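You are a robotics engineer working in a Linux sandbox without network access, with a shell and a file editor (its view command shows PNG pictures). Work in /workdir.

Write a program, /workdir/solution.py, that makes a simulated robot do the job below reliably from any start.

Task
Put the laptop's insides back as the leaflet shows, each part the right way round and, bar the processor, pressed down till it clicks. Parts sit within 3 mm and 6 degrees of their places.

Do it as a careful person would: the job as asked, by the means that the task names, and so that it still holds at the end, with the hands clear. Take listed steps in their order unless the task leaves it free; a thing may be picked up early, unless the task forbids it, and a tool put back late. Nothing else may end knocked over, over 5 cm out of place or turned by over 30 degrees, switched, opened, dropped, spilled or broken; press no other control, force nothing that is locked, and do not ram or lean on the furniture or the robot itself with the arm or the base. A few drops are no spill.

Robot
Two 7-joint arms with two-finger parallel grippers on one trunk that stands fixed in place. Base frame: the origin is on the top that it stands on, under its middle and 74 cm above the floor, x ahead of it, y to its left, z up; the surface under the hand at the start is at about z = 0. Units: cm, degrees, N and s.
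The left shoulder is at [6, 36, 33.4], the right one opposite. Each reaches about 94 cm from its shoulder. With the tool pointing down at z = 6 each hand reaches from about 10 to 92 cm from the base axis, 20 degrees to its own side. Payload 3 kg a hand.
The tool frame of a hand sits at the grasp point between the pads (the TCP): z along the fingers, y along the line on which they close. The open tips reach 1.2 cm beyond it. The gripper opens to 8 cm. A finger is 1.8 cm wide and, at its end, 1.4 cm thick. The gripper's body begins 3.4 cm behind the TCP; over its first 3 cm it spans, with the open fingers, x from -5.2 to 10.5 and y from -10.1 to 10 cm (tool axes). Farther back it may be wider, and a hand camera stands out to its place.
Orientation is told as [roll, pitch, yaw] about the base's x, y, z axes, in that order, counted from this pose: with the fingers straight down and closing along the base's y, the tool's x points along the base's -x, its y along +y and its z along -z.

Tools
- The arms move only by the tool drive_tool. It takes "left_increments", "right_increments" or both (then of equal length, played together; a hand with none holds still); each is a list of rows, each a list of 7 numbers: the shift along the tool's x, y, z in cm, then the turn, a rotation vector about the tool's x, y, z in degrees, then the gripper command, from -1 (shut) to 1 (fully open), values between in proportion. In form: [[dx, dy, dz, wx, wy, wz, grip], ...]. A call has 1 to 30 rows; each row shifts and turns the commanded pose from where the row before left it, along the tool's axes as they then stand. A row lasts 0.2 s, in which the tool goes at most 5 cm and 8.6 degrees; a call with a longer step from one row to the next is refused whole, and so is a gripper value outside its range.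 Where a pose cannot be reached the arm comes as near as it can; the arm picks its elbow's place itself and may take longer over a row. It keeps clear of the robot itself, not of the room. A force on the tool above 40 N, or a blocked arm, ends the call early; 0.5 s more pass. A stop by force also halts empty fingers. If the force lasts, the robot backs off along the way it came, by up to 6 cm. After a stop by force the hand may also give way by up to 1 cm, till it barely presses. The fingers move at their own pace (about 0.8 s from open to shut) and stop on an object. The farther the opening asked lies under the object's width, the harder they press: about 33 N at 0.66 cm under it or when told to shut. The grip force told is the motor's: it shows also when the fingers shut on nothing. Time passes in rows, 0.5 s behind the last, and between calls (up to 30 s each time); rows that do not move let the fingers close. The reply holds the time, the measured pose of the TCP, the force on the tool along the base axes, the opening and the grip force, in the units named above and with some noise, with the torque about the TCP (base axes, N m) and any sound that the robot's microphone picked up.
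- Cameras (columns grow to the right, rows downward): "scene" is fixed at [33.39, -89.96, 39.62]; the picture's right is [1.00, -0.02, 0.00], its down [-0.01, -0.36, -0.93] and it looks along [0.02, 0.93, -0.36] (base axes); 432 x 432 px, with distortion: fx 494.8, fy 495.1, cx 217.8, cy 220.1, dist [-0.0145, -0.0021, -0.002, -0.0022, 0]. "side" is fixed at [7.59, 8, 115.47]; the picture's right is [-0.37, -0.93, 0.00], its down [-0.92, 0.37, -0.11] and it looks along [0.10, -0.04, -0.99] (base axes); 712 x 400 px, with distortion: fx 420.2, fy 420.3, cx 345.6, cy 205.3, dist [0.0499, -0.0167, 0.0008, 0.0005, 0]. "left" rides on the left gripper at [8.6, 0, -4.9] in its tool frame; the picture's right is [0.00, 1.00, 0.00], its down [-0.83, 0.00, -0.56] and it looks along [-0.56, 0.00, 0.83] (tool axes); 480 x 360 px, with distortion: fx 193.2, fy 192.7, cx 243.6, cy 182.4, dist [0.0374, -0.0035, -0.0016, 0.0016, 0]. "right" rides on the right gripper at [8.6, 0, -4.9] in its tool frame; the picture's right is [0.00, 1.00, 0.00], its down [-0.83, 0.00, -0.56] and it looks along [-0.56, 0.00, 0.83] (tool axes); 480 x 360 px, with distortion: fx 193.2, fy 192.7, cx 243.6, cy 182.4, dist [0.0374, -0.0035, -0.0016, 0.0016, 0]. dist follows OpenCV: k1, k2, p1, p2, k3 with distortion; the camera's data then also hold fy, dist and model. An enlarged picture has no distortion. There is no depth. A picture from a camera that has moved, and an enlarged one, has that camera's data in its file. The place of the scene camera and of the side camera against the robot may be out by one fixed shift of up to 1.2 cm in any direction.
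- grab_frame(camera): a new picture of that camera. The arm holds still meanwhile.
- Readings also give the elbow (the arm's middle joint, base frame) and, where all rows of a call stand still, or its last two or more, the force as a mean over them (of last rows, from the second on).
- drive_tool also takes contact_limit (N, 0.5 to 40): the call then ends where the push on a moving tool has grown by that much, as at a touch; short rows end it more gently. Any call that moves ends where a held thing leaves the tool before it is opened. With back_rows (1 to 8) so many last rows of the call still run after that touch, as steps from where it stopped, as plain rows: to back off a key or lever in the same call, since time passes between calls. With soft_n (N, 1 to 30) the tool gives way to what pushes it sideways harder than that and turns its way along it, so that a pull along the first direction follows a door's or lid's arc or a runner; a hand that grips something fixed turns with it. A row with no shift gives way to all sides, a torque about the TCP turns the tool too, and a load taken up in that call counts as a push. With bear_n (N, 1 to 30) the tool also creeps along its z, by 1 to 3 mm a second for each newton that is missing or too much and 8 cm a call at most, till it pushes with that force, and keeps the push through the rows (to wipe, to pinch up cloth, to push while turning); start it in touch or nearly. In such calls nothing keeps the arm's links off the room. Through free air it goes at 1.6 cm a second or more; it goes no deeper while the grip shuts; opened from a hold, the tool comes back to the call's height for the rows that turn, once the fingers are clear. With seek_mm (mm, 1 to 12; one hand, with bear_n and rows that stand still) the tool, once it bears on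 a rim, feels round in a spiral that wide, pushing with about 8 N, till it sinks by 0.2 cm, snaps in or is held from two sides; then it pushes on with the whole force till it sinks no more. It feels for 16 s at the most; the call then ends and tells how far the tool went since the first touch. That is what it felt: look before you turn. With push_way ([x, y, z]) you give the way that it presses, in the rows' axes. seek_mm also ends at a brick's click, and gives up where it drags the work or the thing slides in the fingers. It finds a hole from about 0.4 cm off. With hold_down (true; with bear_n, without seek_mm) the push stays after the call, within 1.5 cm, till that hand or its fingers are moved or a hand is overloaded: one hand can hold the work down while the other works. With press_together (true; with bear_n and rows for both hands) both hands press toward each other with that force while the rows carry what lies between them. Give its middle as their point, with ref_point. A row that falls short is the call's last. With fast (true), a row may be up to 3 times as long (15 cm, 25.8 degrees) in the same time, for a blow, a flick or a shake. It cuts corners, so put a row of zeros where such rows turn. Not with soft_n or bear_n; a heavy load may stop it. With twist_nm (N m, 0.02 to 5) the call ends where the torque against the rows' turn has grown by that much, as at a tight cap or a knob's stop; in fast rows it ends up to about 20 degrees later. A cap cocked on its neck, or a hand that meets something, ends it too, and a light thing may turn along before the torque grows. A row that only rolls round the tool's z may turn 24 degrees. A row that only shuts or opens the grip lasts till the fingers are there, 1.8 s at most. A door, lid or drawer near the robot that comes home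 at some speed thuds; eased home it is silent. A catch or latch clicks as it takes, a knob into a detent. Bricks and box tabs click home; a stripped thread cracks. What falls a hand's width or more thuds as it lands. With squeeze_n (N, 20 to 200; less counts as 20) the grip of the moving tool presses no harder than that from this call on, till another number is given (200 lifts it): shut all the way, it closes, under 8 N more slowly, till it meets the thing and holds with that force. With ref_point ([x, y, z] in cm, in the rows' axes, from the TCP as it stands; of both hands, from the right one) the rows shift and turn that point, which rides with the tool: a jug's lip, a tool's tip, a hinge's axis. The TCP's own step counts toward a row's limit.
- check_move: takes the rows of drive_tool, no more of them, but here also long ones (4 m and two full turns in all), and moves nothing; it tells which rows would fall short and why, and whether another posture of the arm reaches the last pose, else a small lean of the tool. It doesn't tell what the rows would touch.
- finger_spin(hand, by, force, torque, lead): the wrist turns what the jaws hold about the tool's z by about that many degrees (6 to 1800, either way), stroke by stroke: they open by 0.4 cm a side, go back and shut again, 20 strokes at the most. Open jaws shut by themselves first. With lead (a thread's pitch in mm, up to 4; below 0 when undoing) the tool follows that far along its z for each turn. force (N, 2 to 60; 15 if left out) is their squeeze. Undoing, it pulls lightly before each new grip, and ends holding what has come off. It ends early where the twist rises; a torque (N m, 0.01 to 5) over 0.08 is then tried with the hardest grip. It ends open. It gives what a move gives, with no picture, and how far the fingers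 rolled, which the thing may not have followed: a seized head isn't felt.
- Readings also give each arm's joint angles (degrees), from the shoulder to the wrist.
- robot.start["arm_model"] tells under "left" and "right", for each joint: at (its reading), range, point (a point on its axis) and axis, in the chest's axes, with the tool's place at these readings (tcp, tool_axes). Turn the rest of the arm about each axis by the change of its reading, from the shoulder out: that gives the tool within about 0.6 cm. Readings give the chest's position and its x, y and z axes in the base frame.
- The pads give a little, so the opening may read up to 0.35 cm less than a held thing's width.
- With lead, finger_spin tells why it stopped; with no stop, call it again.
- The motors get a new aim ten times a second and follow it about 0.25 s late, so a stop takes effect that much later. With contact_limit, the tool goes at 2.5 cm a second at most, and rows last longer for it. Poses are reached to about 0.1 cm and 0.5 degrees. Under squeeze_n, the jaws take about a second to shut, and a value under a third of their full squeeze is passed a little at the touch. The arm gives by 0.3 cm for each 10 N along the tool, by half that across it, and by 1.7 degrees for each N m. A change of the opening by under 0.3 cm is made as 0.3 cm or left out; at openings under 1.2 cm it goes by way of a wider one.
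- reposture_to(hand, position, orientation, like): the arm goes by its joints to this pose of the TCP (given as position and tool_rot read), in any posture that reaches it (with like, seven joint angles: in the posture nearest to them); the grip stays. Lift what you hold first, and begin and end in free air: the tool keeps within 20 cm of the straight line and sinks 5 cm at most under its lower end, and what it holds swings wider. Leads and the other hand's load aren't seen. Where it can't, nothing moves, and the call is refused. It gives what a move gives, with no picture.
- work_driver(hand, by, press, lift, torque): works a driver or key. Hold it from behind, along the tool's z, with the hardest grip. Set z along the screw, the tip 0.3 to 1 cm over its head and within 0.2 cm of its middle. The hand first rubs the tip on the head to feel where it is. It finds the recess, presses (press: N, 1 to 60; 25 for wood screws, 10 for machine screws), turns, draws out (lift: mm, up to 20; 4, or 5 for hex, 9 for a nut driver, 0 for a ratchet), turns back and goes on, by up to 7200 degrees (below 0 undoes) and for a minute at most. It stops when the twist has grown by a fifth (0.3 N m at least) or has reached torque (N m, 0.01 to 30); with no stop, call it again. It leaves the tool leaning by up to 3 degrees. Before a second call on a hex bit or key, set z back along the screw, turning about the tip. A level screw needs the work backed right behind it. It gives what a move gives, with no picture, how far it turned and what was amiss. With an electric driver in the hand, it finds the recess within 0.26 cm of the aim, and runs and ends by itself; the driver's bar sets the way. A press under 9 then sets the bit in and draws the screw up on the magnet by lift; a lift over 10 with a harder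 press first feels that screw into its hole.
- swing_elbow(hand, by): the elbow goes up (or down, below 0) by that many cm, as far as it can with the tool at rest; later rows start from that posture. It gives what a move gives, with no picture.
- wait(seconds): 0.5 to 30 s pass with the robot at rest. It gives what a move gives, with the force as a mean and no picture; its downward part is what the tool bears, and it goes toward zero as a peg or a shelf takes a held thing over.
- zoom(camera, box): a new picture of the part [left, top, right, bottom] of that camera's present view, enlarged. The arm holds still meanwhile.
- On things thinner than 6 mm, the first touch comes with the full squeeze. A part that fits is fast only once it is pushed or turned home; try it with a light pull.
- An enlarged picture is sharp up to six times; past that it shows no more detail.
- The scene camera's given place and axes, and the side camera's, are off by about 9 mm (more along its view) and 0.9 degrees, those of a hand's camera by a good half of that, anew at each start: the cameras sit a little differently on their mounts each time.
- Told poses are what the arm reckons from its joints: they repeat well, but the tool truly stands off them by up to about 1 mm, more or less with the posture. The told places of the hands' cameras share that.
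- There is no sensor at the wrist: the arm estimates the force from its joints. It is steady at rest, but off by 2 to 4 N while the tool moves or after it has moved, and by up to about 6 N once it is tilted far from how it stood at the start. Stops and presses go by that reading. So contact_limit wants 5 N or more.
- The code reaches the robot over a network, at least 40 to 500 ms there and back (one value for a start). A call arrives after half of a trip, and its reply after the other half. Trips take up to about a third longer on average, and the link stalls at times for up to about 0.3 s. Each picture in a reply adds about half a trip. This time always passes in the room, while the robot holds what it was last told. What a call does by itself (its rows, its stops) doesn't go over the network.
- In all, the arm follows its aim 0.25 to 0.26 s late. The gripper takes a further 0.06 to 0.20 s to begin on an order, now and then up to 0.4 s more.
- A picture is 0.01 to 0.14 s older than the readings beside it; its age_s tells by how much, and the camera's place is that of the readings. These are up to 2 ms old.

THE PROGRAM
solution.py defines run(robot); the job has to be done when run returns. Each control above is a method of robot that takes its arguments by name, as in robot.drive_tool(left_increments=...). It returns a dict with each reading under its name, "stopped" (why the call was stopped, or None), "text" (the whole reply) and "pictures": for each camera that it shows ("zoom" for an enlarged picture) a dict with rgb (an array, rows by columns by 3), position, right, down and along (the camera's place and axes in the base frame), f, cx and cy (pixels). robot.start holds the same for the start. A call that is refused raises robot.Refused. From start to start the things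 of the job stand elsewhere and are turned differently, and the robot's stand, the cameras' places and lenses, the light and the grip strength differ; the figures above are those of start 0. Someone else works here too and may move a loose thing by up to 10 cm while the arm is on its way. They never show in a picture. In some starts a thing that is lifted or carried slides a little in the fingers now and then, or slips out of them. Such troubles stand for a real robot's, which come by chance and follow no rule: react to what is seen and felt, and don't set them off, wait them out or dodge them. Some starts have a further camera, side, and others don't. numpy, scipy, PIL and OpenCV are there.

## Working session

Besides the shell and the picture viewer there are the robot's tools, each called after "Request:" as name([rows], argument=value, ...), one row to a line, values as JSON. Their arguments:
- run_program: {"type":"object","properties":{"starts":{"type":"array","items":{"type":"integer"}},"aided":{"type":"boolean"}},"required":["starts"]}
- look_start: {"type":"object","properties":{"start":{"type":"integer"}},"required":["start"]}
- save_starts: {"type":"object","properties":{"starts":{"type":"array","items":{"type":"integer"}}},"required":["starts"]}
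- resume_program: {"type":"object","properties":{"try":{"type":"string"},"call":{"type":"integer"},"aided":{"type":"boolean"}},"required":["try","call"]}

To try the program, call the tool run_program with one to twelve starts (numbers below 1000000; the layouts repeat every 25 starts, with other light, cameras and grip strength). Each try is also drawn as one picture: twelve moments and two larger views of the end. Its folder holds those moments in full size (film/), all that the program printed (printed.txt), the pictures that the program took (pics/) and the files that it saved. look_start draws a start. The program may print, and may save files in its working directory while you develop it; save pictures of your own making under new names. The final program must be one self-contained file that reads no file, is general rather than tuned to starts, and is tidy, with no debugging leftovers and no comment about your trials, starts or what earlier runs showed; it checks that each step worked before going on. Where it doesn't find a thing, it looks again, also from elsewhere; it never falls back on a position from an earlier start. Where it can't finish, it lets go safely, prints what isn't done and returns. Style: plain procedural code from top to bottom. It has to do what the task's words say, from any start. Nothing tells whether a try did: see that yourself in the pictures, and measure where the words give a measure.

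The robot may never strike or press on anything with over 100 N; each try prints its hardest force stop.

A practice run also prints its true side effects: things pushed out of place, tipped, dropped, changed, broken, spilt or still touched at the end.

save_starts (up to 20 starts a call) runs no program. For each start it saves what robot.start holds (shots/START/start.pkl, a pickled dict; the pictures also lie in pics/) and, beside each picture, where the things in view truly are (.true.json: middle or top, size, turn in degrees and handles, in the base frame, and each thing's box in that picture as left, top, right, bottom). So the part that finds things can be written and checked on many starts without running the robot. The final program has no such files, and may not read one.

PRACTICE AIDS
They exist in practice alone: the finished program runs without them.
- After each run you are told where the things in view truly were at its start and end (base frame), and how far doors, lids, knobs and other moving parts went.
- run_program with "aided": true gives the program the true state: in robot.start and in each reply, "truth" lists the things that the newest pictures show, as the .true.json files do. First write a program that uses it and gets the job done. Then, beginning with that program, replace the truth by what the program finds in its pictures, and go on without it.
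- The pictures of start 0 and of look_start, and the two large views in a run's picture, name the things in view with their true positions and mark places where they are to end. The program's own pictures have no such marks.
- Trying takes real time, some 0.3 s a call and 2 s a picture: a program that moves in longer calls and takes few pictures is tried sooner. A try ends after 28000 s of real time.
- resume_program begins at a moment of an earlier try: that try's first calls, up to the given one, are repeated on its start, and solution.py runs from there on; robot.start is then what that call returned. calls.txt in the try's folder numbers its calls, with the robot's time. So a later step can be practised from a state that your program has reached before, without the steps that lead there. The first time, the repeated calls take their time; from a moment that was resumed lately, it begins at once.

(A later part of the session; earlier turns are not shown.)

```bash
cd /workdir; cat src/a_geom.py src/b_models.py
```

```text
"""Puts a laptop's insides back into its case, in the order of the leaflet.

Lengths are in cm. A pose is a 4 x 4 matrix. In the frame of the case and of each
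seated part, x points to the right, y away from the robot and z up.
"""
from types import SimpleNamespace as Record

import cv2
import numpy as np
from scipy.ndimage import distance_transform_edt, map_coordinates, maximum_filter1d
from scipy.spatial import ConvexHull
from scipy.spatial.transform import Rotation

RANDOM = np.random.default_rng(0)
UP = np.array([0.0, 0.0, 1.0])


# ---------------------------------------------------------------- geometry

def unit(v):
    return v / np.maximum(np.linalg.norm(v, axis=-1, keepdims=True), 1e-9)


def dot(a, b):
    return np.sum(a * b, axis=-1)


def shift(x=0.0, y=0.0, z=0.0):
    pose = np.eye(4)
    pose[:3, 3] = x, y, z
    return pose


def turn(x=0.0, y=0.0, z=0.0):
    """The pose turned by this rotation vector, in degrees."""
    pose = np.eye(4)
    pose[:3, :3] = Rotation.from_rotvec([x, y, z], degrees=True).as_matrix()
    return pose


def inverse(pose):
    return np.linalg.inv(pose)


def apply(pose, points):
    return np.asarray(points, float) @ pose[:3, :3].T + pose[:3, 3]


def rotation_of(pose):
    return Rotation.from_matrix(pose[:3, :3]).as_rotvec(degrees=True)


def nudged(pose, step):
    """The pose shifted by step[:3] and turned about its own origin by step[3:], in base axes."""
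    result = turn(*step[3:]) @ pose
    result[:3, 3] = pose[:3, 3] + step[:3]
    return result


def difference(pose, start):
    """The step that nudges start to pose."""
    return np.r_[pose[:3, 3] - start[:3, 3], rotation_of(pose @ inverse(start))]


def gap(pose, other):
    """Distance and angle between two poses."""
    step = difference(pose, other)
    return np.linalg.norm(step[:3]), np.linalg.norm(step[3:])


def tilt_of(pose):
    return np.degrees(np.arccos(np.clip(pose[2, 2], -1, 1)))


# ---------------------------------------------------------------- shapes

def box(x0, x1, y0, y1, z0, z1, colour):
    """A solid is its corners and its colour. One without colour only hides and blocks."""
    return np.array([(x, y, z) for x in (x0, x1) for y in (y0, y1) for z in (z0, z1)], float), colour


def slab(x, y, width, depth, z0, z1, colour):
    return box(x - width / 2, x + width / 2, y - depth / 2, y + depth / 2, z0, z1, colour)


def rod(start, end, radius, colour):
    start, end = np.array(start, float), np.array(end, float)
    along = unit(end - start)
    across = unit(np.cross(along, [0.0, 1.0, 0.0] if abs(along[2]) > 0.9 else UP))
    angles = np.arange(16)[:, None] * np.pi / 8
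    ring = radius * (np.cos(angles) * across + np.sin(angles) * np.cross(along, across))
    return np.r_[start + ring, end + ring], colour


def disc(x, y, radius, z0, z1, colour):
    return rod((x, y, z0), (x, y, z1), radius, colour)


def prism(outline, z0, z1, colour):
    return np.array([(x, y, z) for x, y in outline for z in (z0, z1)], float), colour


def joined(*solids):
    return np.concatenate([corners for corners, _ in solids]), None


def shape(solids):
    """Faces and edges of a set of convex solids."""
    planes, owner, ends, sides = [], [], [], []
    for index, (corners, _) in enumerate(solids):
        hull = ConvexHull(corners)
        _, first, face = np.unique(np.round(hull.equations, 5), axis=0, return_index=True, return_inverse=True)
        face = face.ravel() + len(planes)
        planes += list(hull.equations[first])
        owner += [index] * len(first)
        for a, triangle in enumerate(hull.simplices):
            for k, b in enumerate(hull.neighbors[a]):
                if face[a] < face[b]:
                    ends.append(corners[np.delete(triangle, k)])
                    sides.append((face[a], face[b]))
    owner = np.array(owner)
    corners = np.concatenate([corners for corners, _ in solids])
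    colours = np.array([colour or (np.nan,) * 3 for _, colour in solids], float)
    rounding = np.array([min(0.1 * np.ptp(corners, axis=0).min(), 0.12) for corners, _ in solids])
    return Record(solids=solids, rounding=rounding[owner], planes=np.array(planes), owner=owner, ends=np.array(ends),
                  sides=np.array(sides), first=np.searchsorted(owner, np.arange(len(solids))), colours=colours[owner],
                  corners=corners, low=corners.min(0), high=corners.max(0))


def cast(body, origins, rays):
    """How far each ray goes till it meets the body, and which face it meets (-1 for none)."""
    rays = np.broadcast_to(rays, np.broadcast_shapes(np.shape(origins), np.shape(rays)))
    if len(rays) * len(body.planes) > 4e5:
        halves = zip(np.array_split(np.broadcast_to(origins, rays.shape), 2), np.array_split(rays, 2))
        return tuple(map(np.concatenate, zip(*[cast(body, *half) for half in halves])))
    normals = body.planes[:, :3].T.astype(np.float32)
    slope = rays.astype(np.float32) @ normals
    slope[np.abs(slope) < 1e-7] = 1e-7
    crossing = -(np.float32(origins) @ normals + np.float32(body.planes[:, 3])) / slope
    entering = np.where(slope < 0, crossing, -np.inf)
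    near = np.maximum.reduceat(entering, body.first, axis=1)
    far = np.minimum.reduceat(np.where(slope > 0, crossing, np.inf), body.first, axis=1)
    near[(near > far) | (far < 0)] = np.inf
    face = np.where(body.owner == near.argmin(1)[:, None], entering, -np.inf).argmax(1)
    depth = near.min(1)
    return depth, np.where(np.isfinite(depth), face, -1)
# ---------------------------------------------------------------- the laptop

BLACK, PAD, GREY, WHITE, STEEL = (50, 50, 48), (70, 70, 68), (125, 128, 127), (215, 213, 195), (175, 175, 170)
GREEN, TEAL, NAVY, BLUE, RED = (45, 115, 65), (25, 100, 125), (35, 80, 150), (20, 115, 180), (175, 55, 45)
FINS, HOLE, CHROME, PINK, PAPER = (120, 65, 30), (95, 95, 85), (215, 215, 210), (200, 145, 150), (205, 200, 185)
GOLD, YELLOW, ORANGE, COPPER, CREAM = (215, 175, 60), (195, 160, 30), (215, 150, 45), (195, 115, 55), (200, 190, 155)


def rounded(width, depth, radius):
    return [(sx * (width / 2 - radius * (1 - np.cos(a))), sy * (depth / 2 - radius * (1 - np.sin(a))))
            for sx in (-1, 1) for sy in (-1, 1) for a in np.radians([0, 30, 60, 90])]


def seat(x, y, width, depth, floor, top, guide_top, colour):
    """A raised pad with a pair of guides at each corner."""
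    solids = [slab(x, y, width - 0.06, depth - 0.06, floor, top, colour)]
    along_x, along_y = min(0.6, width / 4), min(0.6, depth / 4)
    for sx in (-1, 1):
        for sy in (-1, 1):
            solids += [slab(x + sx * (width - along_x) / 2, y + sy * (depth / 2 + 0.16), along_x, 0.18, floor, guide_top, None),
                       slab(x + sx * (width / 2 + 0.16), y + sy * (depth - along_y) / 2, 0.18, along_y, floor, guide_top, None)]
    return solids


PROCESSOR = [slab(0, 0, 3.5, 3.5, 0.08, 0.3, GREEN), slab(0, 0, 1.25, 1.58, 0.3, 0.39, STEEL),
             prism([(-1.72, -1.72), (-0.55, -1.72), (-1.72, -0.55)], 0.3, 0.31, GOLD), slab(0, 0, 3.2, 3.2, 0, 0.08, None)]
FAN = [prism(rounded(5.6, 5.6, 0.4), 0, 1.1, BLACK), box(-2.5, 2.5, 2.04, 2.75, 1.1, 1.11, ORANGE),
       disc(0, -0.3, 1.0, 1.1, 1.11, WHITE)]
DRIVE = [slab(0, 0, 7.8, 5.4, 0, 0.8, STEEL), box(-3.2, 2, -2, 2, 0.8, 0.82, WHITE),
         box(3.3, 3.91, -1.8, 1.8, 0.8, 0.82, BLACK)]
BATTERY = [slab(0, 0, 15, 5.4, 0, 0.9, BLACK), box(-5.83, -3.2, 1.72, 2.7, 0.9, 0.93, WHITE)]
SPEAKER = [slab(0, 0, 1.72, 4.74, 0, 1.1, BLACK), slab(0, 0, 1.2, 2.6, 1.1, 1.12, STEEL),
           disc(0, 1.9, 0.32, 1.1, 1.15, BLUE), disc(0, -1.9, 0.32, 1.1, 1.15, BLUE)]
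HINGE = [slab(0, 0, 3.2, 1.4, 0, 0.45, CHROME), rod((-1.2, 0, 0.8), (1.2, 0, 0.8), 0.45, CHROME)]
JACK = [slab(0, 0, 1.6, 1.4, 0, 1.2, YELLOW), box(0.3, 0.81, -0.71, 0.71, 1.1, 1.23, BLACK)]
PORTS = [slab(0, 0, 2.8, 4.0, 0.15, 0.32, RED), box(0, 1.4, 0.25, 1.65, 0.32, 1.0, STEEL),
         box(0, 1.4, -1.65, -0.25, 0.32, 1.0, STEEL), box(-1.15, -0.65, -0.8, 0.8, 0.32, 0.55, WHITE),
         slab(0, 0, 2.4, 3.6, 0, 0.15, None)]
MEMORY = [slab(0, 0, 6.8, 3.0, 0, 0.3, GREEN), box(-3.18, 3.18, -1.46, -1.1, 0.3, 0.31, GOLD),
          *[slab(x, 0.3, 1.22, 1.7, 0.3, 0.4, BLACK) for x in (-2.4, -0.8, 0.8, 2.4)]]
RADIO = [slab(0, 0, 3.0, 2.7, 0, 0.32, NAVY), box(-1.28, 1.28, -1.32, -0.97, 0.32, 0.33, GOLD),
         box(-1.1, 1.1, -0.5, 0.87, 0.32, 0.42, STEEL)]
COIN = [disc(0, 0, 1.0, 0, 0.32, CHROME), disc(0, 0, 0.7, 0.32, 0.33, WHITE)]
SINK = [slab(0, 0, 6.2, 3.0, 0, 0.22, STEEL), slab(0, 0, 2.55, 2.55, 0.22, 1.12, COPPER),
        rod((-1.3, 0.9, 0.65), (-3.95, 0.9, 0.65), 0.3, COPPER), rod((-3.85, 0.9, 0.65), (-6.05, -0.22, 0.65), 0.3, COPPER),
        rod((-5.95, -0.22, 0.65), (-11.0, -0.22, 0.65), 0.3, COPPER), box(-11.17, -6.58, -0.94, 0.5, -1.25, 0.4, FINS),
        disc(-2.5, 0, 0.26, 0.22, 0.23, HOLE), disc(2.5, 0, 0.26, 0.22, 0.23, HOLE)]
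BOARD = [slab(0, 0, 17, 10.5, 0, 0.13, TEAL), slab(-0.44, 1.23, 1.38, 2.97, 0.13, 1.31, STEEL),
         *[disc(-4.84 + x, 1.63, 0.17, 0.13, 1.75, GOLD) for x in (-2.5, 2.5)],
         *seat(-4.84, 1.63, 3.5, 3.5, 0.13, 0.52, 0.8, CREAM), *seat(4.57, 2.93, 6.8, 3.0, 0.13, 0.52, 0.8, PAD),
         *seat(4.57, -2.67, 6.8, 3.0, 0.13, 0.52, 0.8, PAD), *seat(-6.03, -3.48, 3.0, 2.7, 0.13, 0.52, 0.8, PAD),
         *seat(-1.26, -3.57, 2.0, 2.0, 0.13, 0.52, 0.8, PAD)]
CASE = [slab(0, 0, 34.4, 23.9, 0, 0.92, BLUE), prism(rounded(32, 22, 1.0), 0.92, 1.2, GREY),
        *[slab(0, side * 10.89, 30, 0.22, 1.2, 1.7, GREY) for side in (-1, 1)],
        *[slab(side * 15.89, 0, 0.22, 20, 1.2, 1.7, GREY) for side in (-1, 1)],
        *[slab(x, y, 0.9, 0.9, 1.2, 1.7, None) for x in (-15.5, 15.5) for y in (-10.5, 10.5)],
        *[disc(x, y, 0.3, 0.92, 1.02, STEEL) for x in (-16.6, 16.6) for y in (-11.38, 11.38)],
        *[slab(x, -2.7, 1.4, 1.8, 0.92, 1.9, STEEL) for x in (-16.37, 16.37)],
        *[disc(x, y, radius, 1.2, top, GOLD) for x, y in ((-6.41, 9.33), (9.35, 4.83), (1.77, 0.14))
          for radius, top in ((0.42, 1.5), (0.18, 2.1))],
        *[slab(1.45 + x, 4.75 + y, 0.8, 0.8, 1.2, 1.5, GREY) for x, y in ((-7.5, -4.5), (7.5, -4.5), (0, 0), (7.5, 4.5))],
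        *seat(-12.6, 9.37, 3.2, 1.4, 1.2, 1.28, 1.68, PAD), *seat(13.15, 9.37, 3.2, 1.4, 1.2, 1.28, 1.68, PAD),
        *seat(-12.2, 2.0, 5.6, 5.6, 1.2, 1.28, 1.68, PAD), *seat(14.55, 5.58, 1.6, 1.4, 1.2, 1.28, 1.68, PAD),
        *seat(13.95, 0.78, 2.8, 4.0, 1.2, 1.28, 1.68, PAD), *seat(-14.28, -6.78, 1.8, 4.8, 1.2, 1.28, 1.68, PAD),
        *seat(14.28, -6.78, 1.8, 4.8, 1.2, 1.28, 1.68, PAD), *seat(-8.12, -6.28, 7.8, 5.4, 1.2, 1.28, 1.68, PAD),
        *seat(4.47, -6.28, 15, 5.4, 1.2, 1.28, 1.68, PAD)]
MATS = [slab(-30.8, 0.5, 24, 29.5, 0, 0.2, PINK), slab(30.8, 0.5, 24, 29.5, 0, 0.2, PINK),
        slab(-23.5, -1.3, 4.4, 2.3, 0.2, 1.6, PINK),
        *[slab(x, y, width, depth, 0.2, 0.8, PINK) for x, y, width, depth in (
            (-29.5, 9.4, 14.4, 8.5), (-38.6, -1.35, 1.1, 1.1), (-33.65, -10.55, 6.4, 4.8), (-23.5, -10.55, 5, 5),
            (28, 10.95, 14.4, 4.75), (21.5, 2.5, 1.15, 4.2), (26.75, 2.5, 1.15, 4.2), (33, 2.5, 1.1, 2.65),
            (38, 2.5, 1.1, 2.65), (22.2, -5.1, 2.9, 2.9), (28.95, -5.1, 2.45, 2.15), (35.5, -5.1, 2.25, 3.4),
            (41, -5.1, 1.35, 1.35), (23.9, -11.85, 6.2, 2.4), (34.1, -11.85, 6.2, 2.4))]]
LEAFLET = [(np.r_[box(-21, 21, 0, 0.35, 0, 0.2, None)[0], box(-21, 21, 15, 15.35, 25.3, 25.5, None)[0]], PAPER),
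           box(-21, 21, 0.3, 19.8, 0, 0.25, PAPER)]
SURROUNDINGS = [joined(box(52.5, 85, 18, 38, 0, 0.4, None), box(52.5, 85, 33, 38, 25, 26, None)),  # the other kit
                box(48.6, 85, -14.3, -6.5, 0, 2.4, None), box(53.3, 85, 9.3, 16, 0, 2.4, None), box(59, 85, -7, 10, 0, 4, None),
                box(-100, 100, 36, 60, 0, 150, None)]  # wall
ROBOT_BODY = [*[disc(6, y, 7.6, 0, 45, None) for y in (-36, 36)], *[box(-10, 7.5, y - 9.6, y + 9.6, 0, 2, None) for y in (-36, 36)],
              *[box(-10, 5, y - 8, y + 8, 0, 14, None) for y in (-36, 36)], box(-10, 7, -6.5, 6.5, 0, 12, None), disc(0, 0, 5, 0, 120, None)]
```

```bash
cd /workdir; cat src/c_fit.py src/f_find.py
```

```text
# ---------------------------------------------------------------- fitting shapes to pictures

MOUNT = {"left": np.eye(4), "right": np.eye(4)}  # how each hand camera sits, against its told place
WHITE_BALANCE = {"left": np.ones(3), "right": np.ones(3)}


def view_of(picture, hand):
    told = np.eye(4)
    axes = np.array([picture["right"], picture["down"], picture["along"]], float).T
    told[:3, :3] = Rotation.from_matrix(axes).as_matrix()
    told[:3, 3] = picture["position"]
    return Record(rgb=np.uint8(picture["rgb"]), told=told, hand=hand, f=picture["f"],
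                  centre=np.array([picture["cx"], picture["cy"]]), flattened={}, hiding=[])


def camera_of(view):
    return view.told @ MOUNT[view.hand]


def project(view, points):
    local = apply(inverse(camera_of(view)), points)
    return view.centre + view.f * local[..., :2] / np.maximum(local[..., 2:], 0.1)


def in_picture(view, pixels, margin=2):
    return np.all((pixels > margin) & (pixels < np.array(view.rgb.shape[1::-1]) - 1 - margin), axis=-1)


def colours_at(view, pixels, blur):
    blurred = cv2.GaussianBlur(np.float32(view.rgb), (0, 0), max(blur, 0.7))
    found = cv2.remap(blurred, np.float32(pixels), None, cv2.INTER_LINEAR, borderMode=cv2.BORDER_REPLICATE)
    return found * np.float32(WHITE_BALANCE[view.hand])


def is_shiny(colour):
    return np.all(colour == STEEL, axis=-1) | np.all(colour == CHROME, axis=-1)


def likeness(seen, colour):
    """0 to 1: whether a face of this colour can look so, allowing for shade and sheen."""
    light, own_light = seen.mean(-1, keepdims=True), colour.mean(-1, keepdims=True)
    hue, own_hue = (seen - light) / (light + 25), (colour - own_light) / (own_light + 25)
    depth = np.clip(dot(hue, own_hue) / (dot(own_hue, own_hue) + 1e-4), 0.4, 1.35)
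    shiny = is_shiny(colour)
    hue_off = np.linalg.norm(hue - depth[..., None] * own_hue, axis=-1)
    hue_off = np.maximum(hue_off - np.where(shiny, 0.16, 0.05 + 0.1 * np.linalg.norm(own_hue, axis=-1)), 0) / 0.08
    light_off = np.abs(np.log((light + 20) / (own_light + 20))[..., 0] + 0.1)
    light_off = np.maximum(light_off - np.where(shiny, 0.7, 0.4), 0) / 0.2
    return np.nan_to_num(np.exp(-0.5 * (hue_off ** 2 + light_off ** 2)), nan=1.0)


def unhidden(view, points):
    """Which points the camera sees past the things that are known to stand in its way."""
    eye = camera_of(view)[:3, 3]
    free = in_picture(view, project(view, points))
    for body, pose in view.hiding:
        if free.any():
            origin = apply(inverse(pose), eye)
            free[free] = cast(body, origin, apply(inverse(pose), points[free]) - origin)[0] > 0.995
    return free


def outline(body, eye, spacing, sidestep):
    """Points on the edges that show from the eye, with the colours on either side."""
    facing = body.planes[:, :3] @ eye + body.planes[:, 3] > 0
    a, b = body.sides.T
    sharp = dot(body.planes[a, :3], body.planes[b, :3]) < 0.65
    shown = np.where(sharp, facing[a] | facing[b], facing[a] != facing[b]) & np.isfinite(body.colours[a, 0])
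    span = body.ends[:, 1] - body.ends[:, 0]
    length = np.linalg.norm(span, axis=1)
    count = np.where(shown, np.ceil(np.sqrt(length * np.minimum(length, 3.0)) / spacing), 0).astype(int)
    edge = np.repeat(np.arange(len(count)), count)
    share = (np.arange(len(edge)) - (np.cumsum(count) - count)[edge] + 0.5) / count[edge]
    points = body.ends[edge, 0] + share[:, None] * span[edge]
    across = unit(np.cross(points - eye, span[edge]))
    faces = np.stack([cast(body, eye, points + side * sidestep * across - eye)[1] for side in (-1, 1)], 1)
    own = np.where(sharp[edge, None], (faces == a[edge, None]) | (faces == b[edge, None]),
                   (faces >= 0) & (body.owner[faces] == body.owner[a[edge], None]))
    colours = np.where(faces[..., None] >= 0, body.colours[faces], np.nan)
    normals = body.planes[faces, :3]
    contrast = np.linalg.norm(colours[:, 0] - colours[:, 1], axis=1) / 70
    contrast += 0.3 * np.linalg.norm(normals[:, 0] - normals[:, 1], axis=1)
    weight = np.clip(np.nan_to_num(contrast, nan=1.0), 0, 1) * np.minimum(length[edge] / spacing, 1)
    slant_a, slant_b = dot(body.planes[a[edge], :3], across), dot(body.planes[b[edge], :3], across)
    inset = (sharp & (facing[a] != facing[b]))[edge] * body.rounding[a[edge]] * np.maximum(np.abs(slant_a + slant_b) - 1, 0)
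    points -= (inset * np.sign(slant_a + slant_b))[:, None] * across
    keep = own.any(1) & (weight > 0.05) & ~np.any((faces >= 0) & np.isnan(colours[..., 0]), axis=1)
    return Record(points=points[keep], across=across[keep], along=unit(span[edge])[keep], edge=edge[keep],
                  colours=colours[keep], weight=weight[keep])


STEPS = np.arange(-15, 16)
SHAPE_DOUBT = 0.02


def edge_matches(body, pose, view, reach):
    """For points on the body's edges: the steps in colour that lie across them, within reach."""
    camera = camera_of(view)
    eye = apply(inverse(pose), camera[:3, 3])
    pixel = np.linalg.norm(eye) / view.f
    spacing = np.linalg.norm(body.high - body.low) ** 0.5 * (0.06 + 0.12 * reach)
    edges = outline(body, eye, spacing, max(1.2 * pixel, reach / 12))
    points = apply(pose, edges.points)
    seen = unhidden(view, points)
    if seen.sum() < 3:
        return None
    points, colours, weight = points[seen], edges.colours[seen], edges.weight[seen]
    pixels = project(view, points)
    along = unit(project(view, points + 0.01 * edges.along[seen] @ pose[:3, :3].T) - pixels)
    normal = along[:, ::-1] * [1, -1]
    normal *= np.sign(dot(normal, project(view, points + 0.01 * edges.across[seen] @ pose[:3, :3].T) - pixels))[:, None]
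    local = apply(inverse(camera), points)
    scale = view.f / local[:, 2]
    stride = max(reach / 12 / pixel, 0.7)
    line = pixels[:, None] + stride * STEPS[:, None] * normal[:, None]
    lines = [line + k * 1.5 * max(stride, 1.2) * along[:, None] for k in (-1, 0, 1)]
    taps = np.split(colours_at(view, np.concatenate(lines), 0.6 * stride), 3)
    profile = sum(taps) / 3
    level = np.log(profile + 25)
    rise = level[:, 2:] - level[:, :-2]
    size = np.linalg.norm(rise, axis=-1)
    slant = np.linalg.norm(np.log(taps[2] + 25) - np.log(taps[0] + 25), axis=-1)[:, 3:-3] * stride / max(stride, 1.2)
    before, peak, after = size[:, 1:-3], size[:, 2:-2], size[:, 3:-1]
    offset = STEPS[3:-3] + 0.5 * np.clip((before - after) / np.minimum(before + after - 2 * peak, -1e-6), -1, 1)
    strength = (peak > before) * (peak >= after) * peak ** 2 / (peak ** 2 + 0.06 ** 2 + 2 * slant ** 2)
    strength *= 0.75 + 0.25 * peak / (peak + 0.2)
    strength *= 0.25 + 0.75 * likeness(profile[:, :-6], colours[:, :1]) * likeness(profile[:, 6:], colours[:, 1:])
    expected = np.log(colours[:, 1] + 25) - np.log(colours[:, 0] + 25)
    sure = (np.linalg.norm(expected, axis=1) > 0.45) & ~is_shiny(colours).any(1)
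    strength[sure[:, None] & (dot(rise[:, 2:-2], expected[:, None]) < 0)] *= 0.15
    strength *= in_picture(view, line[:, 3:-3])
    pull = np.c_[normal, -dot(normal, local[:, :2]) / local[:, 2]]
    base_pull = pull @ camera[:3, :3].T
    return Record(offset=offset * (stride / scale)[:, None], strength=strength, weight=weight, stride=stride / scale,
                  by_pose=np.c_[base_pull, np.radians(np.cross(points - pose[:3, 3], base_pull))],
                  by_mount=-np.c_[pull, np.radians(np.cross(local, pull))],
                  share=weight.sum() / edges.weight.sum(), edge=edges.edge[seen], pixels=pixels, normal=normal)


def all_matches(body, pose, views, reach):
    found = [match for match in (edge_matches(body, pose, view, reach) for view in views) if match]
    for index, match in enumerate(found):
        match.group = match.edge + index * len(body.ends)
    return found and Record(**{key: np.concatenate([np.atleast_1d(vars(match)[key]) for match in found])
                               for key in vars(found[0])})


def best_step(match, slopes, stiffness, centre):
    """Random search for the step that brings most edge points onto steps in the picture."""
    table = np.maximum(match.strength, 0.7 * maximum_filter1d(match.strength, 3, axis=1))
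    table = np.maximum(table, 0.3 * maximum_filter1d(match.strength, 5, axis=1)) * match.weight[:, None]
    table = np.pad(table, ((0, 0), (1, 1))).astype(np.float32)
    rate = np.float32(slopes / match.stride[:, None])
    middle = table.shape[1] // 2
    spread = np.linalg.inv(stiffness + (rate.T * match.weight) @ rate / match.weight.sum() / 9)
    best = np.zeros(slopes.shape[1])
    for count in (900, 400, 300):
        steps = np.r_[[best], RANDOM.multivariate_normal(best, spread, count)]
        index = np.clip(np.float32(steps) @ rate.T + middle + 0.5, 0, 2 * middle).astype(int)
        score = table[np.arange(len(table)), index].sum(1) / match.weight.sum()
        score -= 0.01 * dot((steps - centre) @ stiffness, steps - centre)
        top = steps[np.argsort(-score)[:25]]
        best, spread = top[0], 0.6 * np.cov(top.T) + 0.05 * spread
    return best


def polished_step(match, slopes, stiffness, centre, step):
    """Robust least squares on the nearest steps in the picture. No edge counts as surer than the shape itself."""
    for width in (2.0, 1.5, 1.5, 1.2, 1.2):
        miss = (match.offset - (slopes @ step)[:, None]) / (width * match.stride[:, None])
        claim = match.strength * np.exp(-0.5 * miss ** 2)
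        nearest = np.arange(len(claim)), claim.argmax(1)
        weight = match.weight * claim[nearest] / (4 * match.stride) ** 2
        weight /= 1 + np.bincount(match.group, weight)[match.group] * SHAPE_DOUBT ** 2
        step = np.linalg.solve((slopes.T * weight) @ slopes + stiffness,
                               slopes.T @ (weight * match.offset[nearest]) + stiffness @ centre)
    return step


def fit(body, start, views, doubt, reaches=(0.6, 0.3, 0.15)):
    """The pose near start that suits the views. Doubt is how far off start may be: 3 shifts, 3 turns."""
    stiffness = np.diag(1 / np.square(doubt)) if np.ndim(doubt) == 1 else np.linalg.inv(doubt)
    pose = start
    for reach in reaches:
        match = all_matches(body, pose, views, reach)
        if not match:
            break
        centre = difference(start, pose)
        step = best_step(match, match.by_pose, stiffness, centre) if reach > 0.2 else np.zeros(6)
        pose = nudged(pose, polished_step(match, match.by_pose, stiffness, centre, step))
    return pose


def edge_score(body, pose, views, slack=0.04):
    """0 to 1: how much of the body's outline the views show where the pose puts it."""
    match = all_matches(body, pose, views, 4 * slack)
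    if not match or match.share.sum() < 0.3:
        return 0.0
    claim = match.strength * np.exp(-0.5 * (match.offset / np.maximum(slack, match.stride)[:, None]) ** 2)
    return float(np.average(claim.max(1), weights=match.weight))


def face_colours(body, pose, views):
    """For spots on the faces that the views show: their own colours and those that are seen."""
    own, seen = [np.zeros((0, 3))], [np.zeros((0, 3))]
    for view in views:
        eye = apply(inverse(pose), camera_of(view)[:3, 3])
        rays = RANDOM.uniform(body.low, body.high, (600, 3)) - eye
        depth, faces = cast(body, eye, rays)
        coloured = (faces >= 0) & np.isfinite(body.colours[faces, 0])
        points = apply(pose, eye + rays[coloured] * depth[coloured, None])
        shown = unhidden(view, points)
        if shown.any():
            own.append(body.colours[faces[coloured]][shown])
            seen.append(colours_at(view, project(view, points[shown])[None], 0.7)[0])
    return np.concatenate(own), np.concatenate(seen)


def colour_score(body, pose, views):
    """0 to 1: whether each of the body's colours shows where the pose puts it."""
    own, seen = face_colours(body, pose, views)
    alike = likeness(seen, own)
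    groups = [alike[np.all(own == colour, axis=1)] for colour in np.unique(own, axis=0)]
    if len(own) < 100:
        return 0.0
    return float(np.exp(np.average([np.log(group.mean() + 0.01) for group in groups],
                                   weights=[min(len(group), 25) for group in groups])))


def evidence(body, pose, views):
    """0 to 1: how sure it is that the views show the body at the pose."""
    pixel = max(np.linalg.norm(camera_of(view)[:3, 3] - pose[:3, 3]) / view.f for view in views)
    return edge_score(body, pose, views, max(0.05, pixel)) * colour_score(body, pose, views)


def calibrate_mount(hand, body, pose, views, reaches):
    """Fits the mount of a hand camera, together with the pose of a body on the table that is seen from several sides."""
    stiffness = np.diag(1 / np.square([1, 1, 0.005, 2, 2, 2, 1, 1, 1, 2, 2, 2]))
    for reach in reaches:
        match = all_matches(body, pose, views, reach)
        centre = np.r_[0, 0, -pose[2, 3], np.zeros(9)]
        step = polished_step(match, np.c_[match.by_pose, match.by_mount], stiffness, centre, np.zeros(12))
        pose = nudged(pose, step[:6])
        MOUNT[hand] = MOUNT[hand] @ shift(*step[6:9]) @ turn(*step[9:])
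    return pose
# ---------------------------------------------------------------- searching pictures for shapes

LEVEL, MARGIN = 1.0, 60


def from_above(view, cell):
    """The part of the table that the view shows, laid flat."""
    if cell not in view.flattened:
        x, y = np.mgrid[-2:70:cell, -78:66:cell]
        points = np.stack([x, y, np.full_like(x, LEVEL)], -1)
        rows, columns = np.nonzero(in_picture(view, project(view, points)))
        points = points[rows.min():rows.max() + 1, columns.min():columns.max() + 1]
        pixel = np.linalg.norm(points.mean((0, 1)) - camera_of(view)[:3, 3]) / view.f
        coarse = points[::3, ::3]
        seen = unhidden(view, coarse.reshape(-1, 3)).reshape(coarse.shape[:2])
        seen = seen.repeat(3, 0).repeat(3, 1)[:points.shape[0], :points.shape[1]]
        view.flattened[cell] = Record(rgb=colours_at(view, project(view, points), 0.4 * cell / pixel), seen=seen, cell=cell,
                                      origin=points[0, 0], layers={})
    return view.flattened[cell]


def layer(flat, key):
    """How well, in per cent, each spot shows a colour, or an edge in one of eight directions."""
    if key not in flat.layers:
        if isinstance(key, tuple):
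            response = cv2.dilate(np.float32(likeness(flat.rgb, np.float32(key))), np.ones((2, 2)))
        else:
            level = np.log(flat.rgb + 25)
            slope = np.sum((cv2.Sobel(level, -1, 0, 1) + 1j * cv2.Sobel(level, -1, 1, 0)) ** 2, axis=-1) / 16
            slope /= np.abs(slope) + 0.1 ** 2
            response = np.maximum(np.real(slope * np.exp(-1j * key * np.pi / 4)), 0) ** 3 / (np.abs(slope) ** 2 + 1e-6)
            response = cv2.dilate(np.float32(response), np.ones((3, 3)))
            response = response - 0.5 * cv2.blur(response, (11, 11))
        flat.layers[key] = np.pad(np.int8(np.where(flat.seen, 100 * response, 25)), MARGIN, constant_values=25)
    return flat.layers[key]


def pattern_of(body, rest, cell):
    """Edge points and colour spots of the body, as it looks from above when it lies in the rest pose."""
    eye = apply(inverse(rest), [0, 0, 200.0])
    edges = outline(body, eye, cell, cell / 2)
    chosen = np.searchsorted(np.cumsum(edges.weight), np.linspace(0, edges.weight.sum(), 50)[1:-1])
    along = edges.along[chosen] @ rest[:3, :3].T
    rays = RANDOM.uniform(body.low, body.high, (800, 3)) - eye
    depth, faces = cast(body, eye, rays)
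    colours = np.nan_to_num(np.where(faces[:, None] >= 0, body.colours[faces], 0))
    spots = apply(rest, eye + rays * np.minimum(depth, 2)[:, None])
    patches = [(tuple(colour), spots[np.all(colours == colour, axis=1)]) for colour in np.unique(colours, axis=0) if colour.any()]
    patches = [(colour, found[:int(np.sqrt(len(found)) * 0.8)]) for colour, found in patches if len(found) > 12]
    points = apply(rest, edges.points[chosen])
    return Record(points=points, normals=np.arctan2(along[:, 1], along[:, 0]) + np.pi / 2, patches=patches, rest=rest,
                  radius=np.linalg.norm(points[:, :2], axis=1).max(), height=points[:, 2].mean(), cell=cell)


def likely_poses(view, pattern, period, count):
    """The best places and turns for the pattern in the view, with their scores."""
    flat = from_above(view, pattern.cell)
    rows, columns = flat.seen.shape
    sight = flat.origin + flat.cell * np.r_[np.argwhere(flat.seen | ~flat.seen.any()).mean(0), 0] - camera_of(view)[:3, 3]

    def mean_response(keys, points):
        cells = np.round((points - np.outer(points[:, 2] - pattern.height, sight / sight[2])) / flat.cell).astype(int) + MARGIN
        total = np.zeros((rows, columns), np.int16)
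        for key, (i, j, _) in zip(keys, cells.tolist()):
            total += layer(flat, key)[i:i + rows, j:j + columns]
        return np.maximum(total, 0) / np.float32(100 * len(cells))

    best, best_yaw = np.zeros((rows, columns), np.float32), np.zeros((rows, columns))
    for yaw in np.linspace(0, period, int(period / min(15, np.degrees(2.4 * flat.cell / pattern.radius))) + 1, endpoint=False):
        directions = np.round((pattern.normals + np.radians(yaw)) * 8 / np.pi).astype(int) % 8
        score = mean_response(directions.tolist(), apply(turn(z=yaw), pattern.points))
        for colour, spots in pattern.patches:
            score *= mean_response([colour] * len(spots), apply(turn(z=yaw), spots)) ** (2 / len(pattern.patches))
        best_yaw[score > best] = yaw
        best = np.maximum(best, score)
    peaks = np.argwhere(flat.seen & (best == cv2.dilate(best, np.ones((9, 9)))))
    peaks = peaks[np.argsort(-best[tuple(peaks.T)])[:count]]
    return [(float(best[i, j]), shift(*(flat.origin + [flat.cell * i, flat.cell * j, -pattern.height]))
             @ turn(z=best_yaw[i, j]) @ pattern.rest) for i, j in peaks]


def settled(kind, pose, view):
    """The pose slid along the line of sight till the part rests on what is known to be below it."""
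    sight = pose[:3, 3] - camera_of(view)[:3, 3]
    for _ in range(2):
        points = apply(pose, kind.points)
        ground = np.minimum(height_at(ROOM.fixed, points), 1.7)
        pose = shift(*sight / sight[2] * (np.percentile(ground, 70) - points[:, 2].min())) @ pose
    return pose


def sighting_doubt(kind, pose, view):
    """Covariance of a pose that is known from one view alone."""
    sight = unit(pose[:3, 3] - camera_of(view)[:3, 3])
    lean = min(40 / kind.size, 10)
    doubt = doubt_about(pose, shift(*apply(pose, kind.middle)), np.array([0.2, 0.2, 0.1, lean, lean, 5]))
    doubt[:3, :3] += 0.35 ** 2 * np.outer(sight, sight)
    return doubt


def sightings(kind, views, rests, taken, together=False):
    """Poses in which the views may show a part of this kind. Taken marks the places of things that are known already."""
    def novelty(pose):
        place = apply(pose, kind.middle)
        refuted = sum(np.linalg.norm((place - other)[:2]) < 1.5 for other in kind.refuted)
        return (0.5 if height_at(taken, place) else 1.0) * 0.6 ** refuted

    proposals = []
    for rest in rests:
        pattern = pattern_of(kind.body, rest @ shift(*-kind.middle), 0.2 if kind.size < 7 else 0.35)
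        period = kind.period if tilt_of(rest) < 1 else 360
        poses = [(score, settled(kind, pose, view), view) for view in views for score, pose in likely_poses(view, pattern, period, 6)]
        poses.sort(key=lambda proposal: -proposal[0] * novelty(proposal[1]))
        proposals += poses[:(3 if together else 10 if len(rests) == 1 else 5) * len(kind.seats)]
    found = []
    for _, pose, view in proposals:
        doubt, used = sighting_doubt(kind, pose, view), views if together else [view]
        pose = fit(kind.body, pose, used, doubt, (0.7, 0.4, 0.25, 0.15) if together else (0.7, 0.4, 0.25))
        found.append(Record(pose=pose, place=apply(pose, kind.middle), doubt=doubt, score=evidence(kind.body, pose, used) * novelty(pose)))
    return found


def distinct(kind, found):
    """The surest of the sightings in each place, leaving out the parts of this kind that are known."""
    kept, places = [], [middle_of(part) for part in ROOM.parts if part.kind is kind and part.pose is not None]
    for sighting in sorted(found, key=lambda sighting: -sighting.score):
        if all(np.linalg.norm((sighting.place - place)[:2]) > 0.4 + kind.size / 5 for place in places):
            kept.append(sighting)
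            places.append(sighting.place)
    return kept
```

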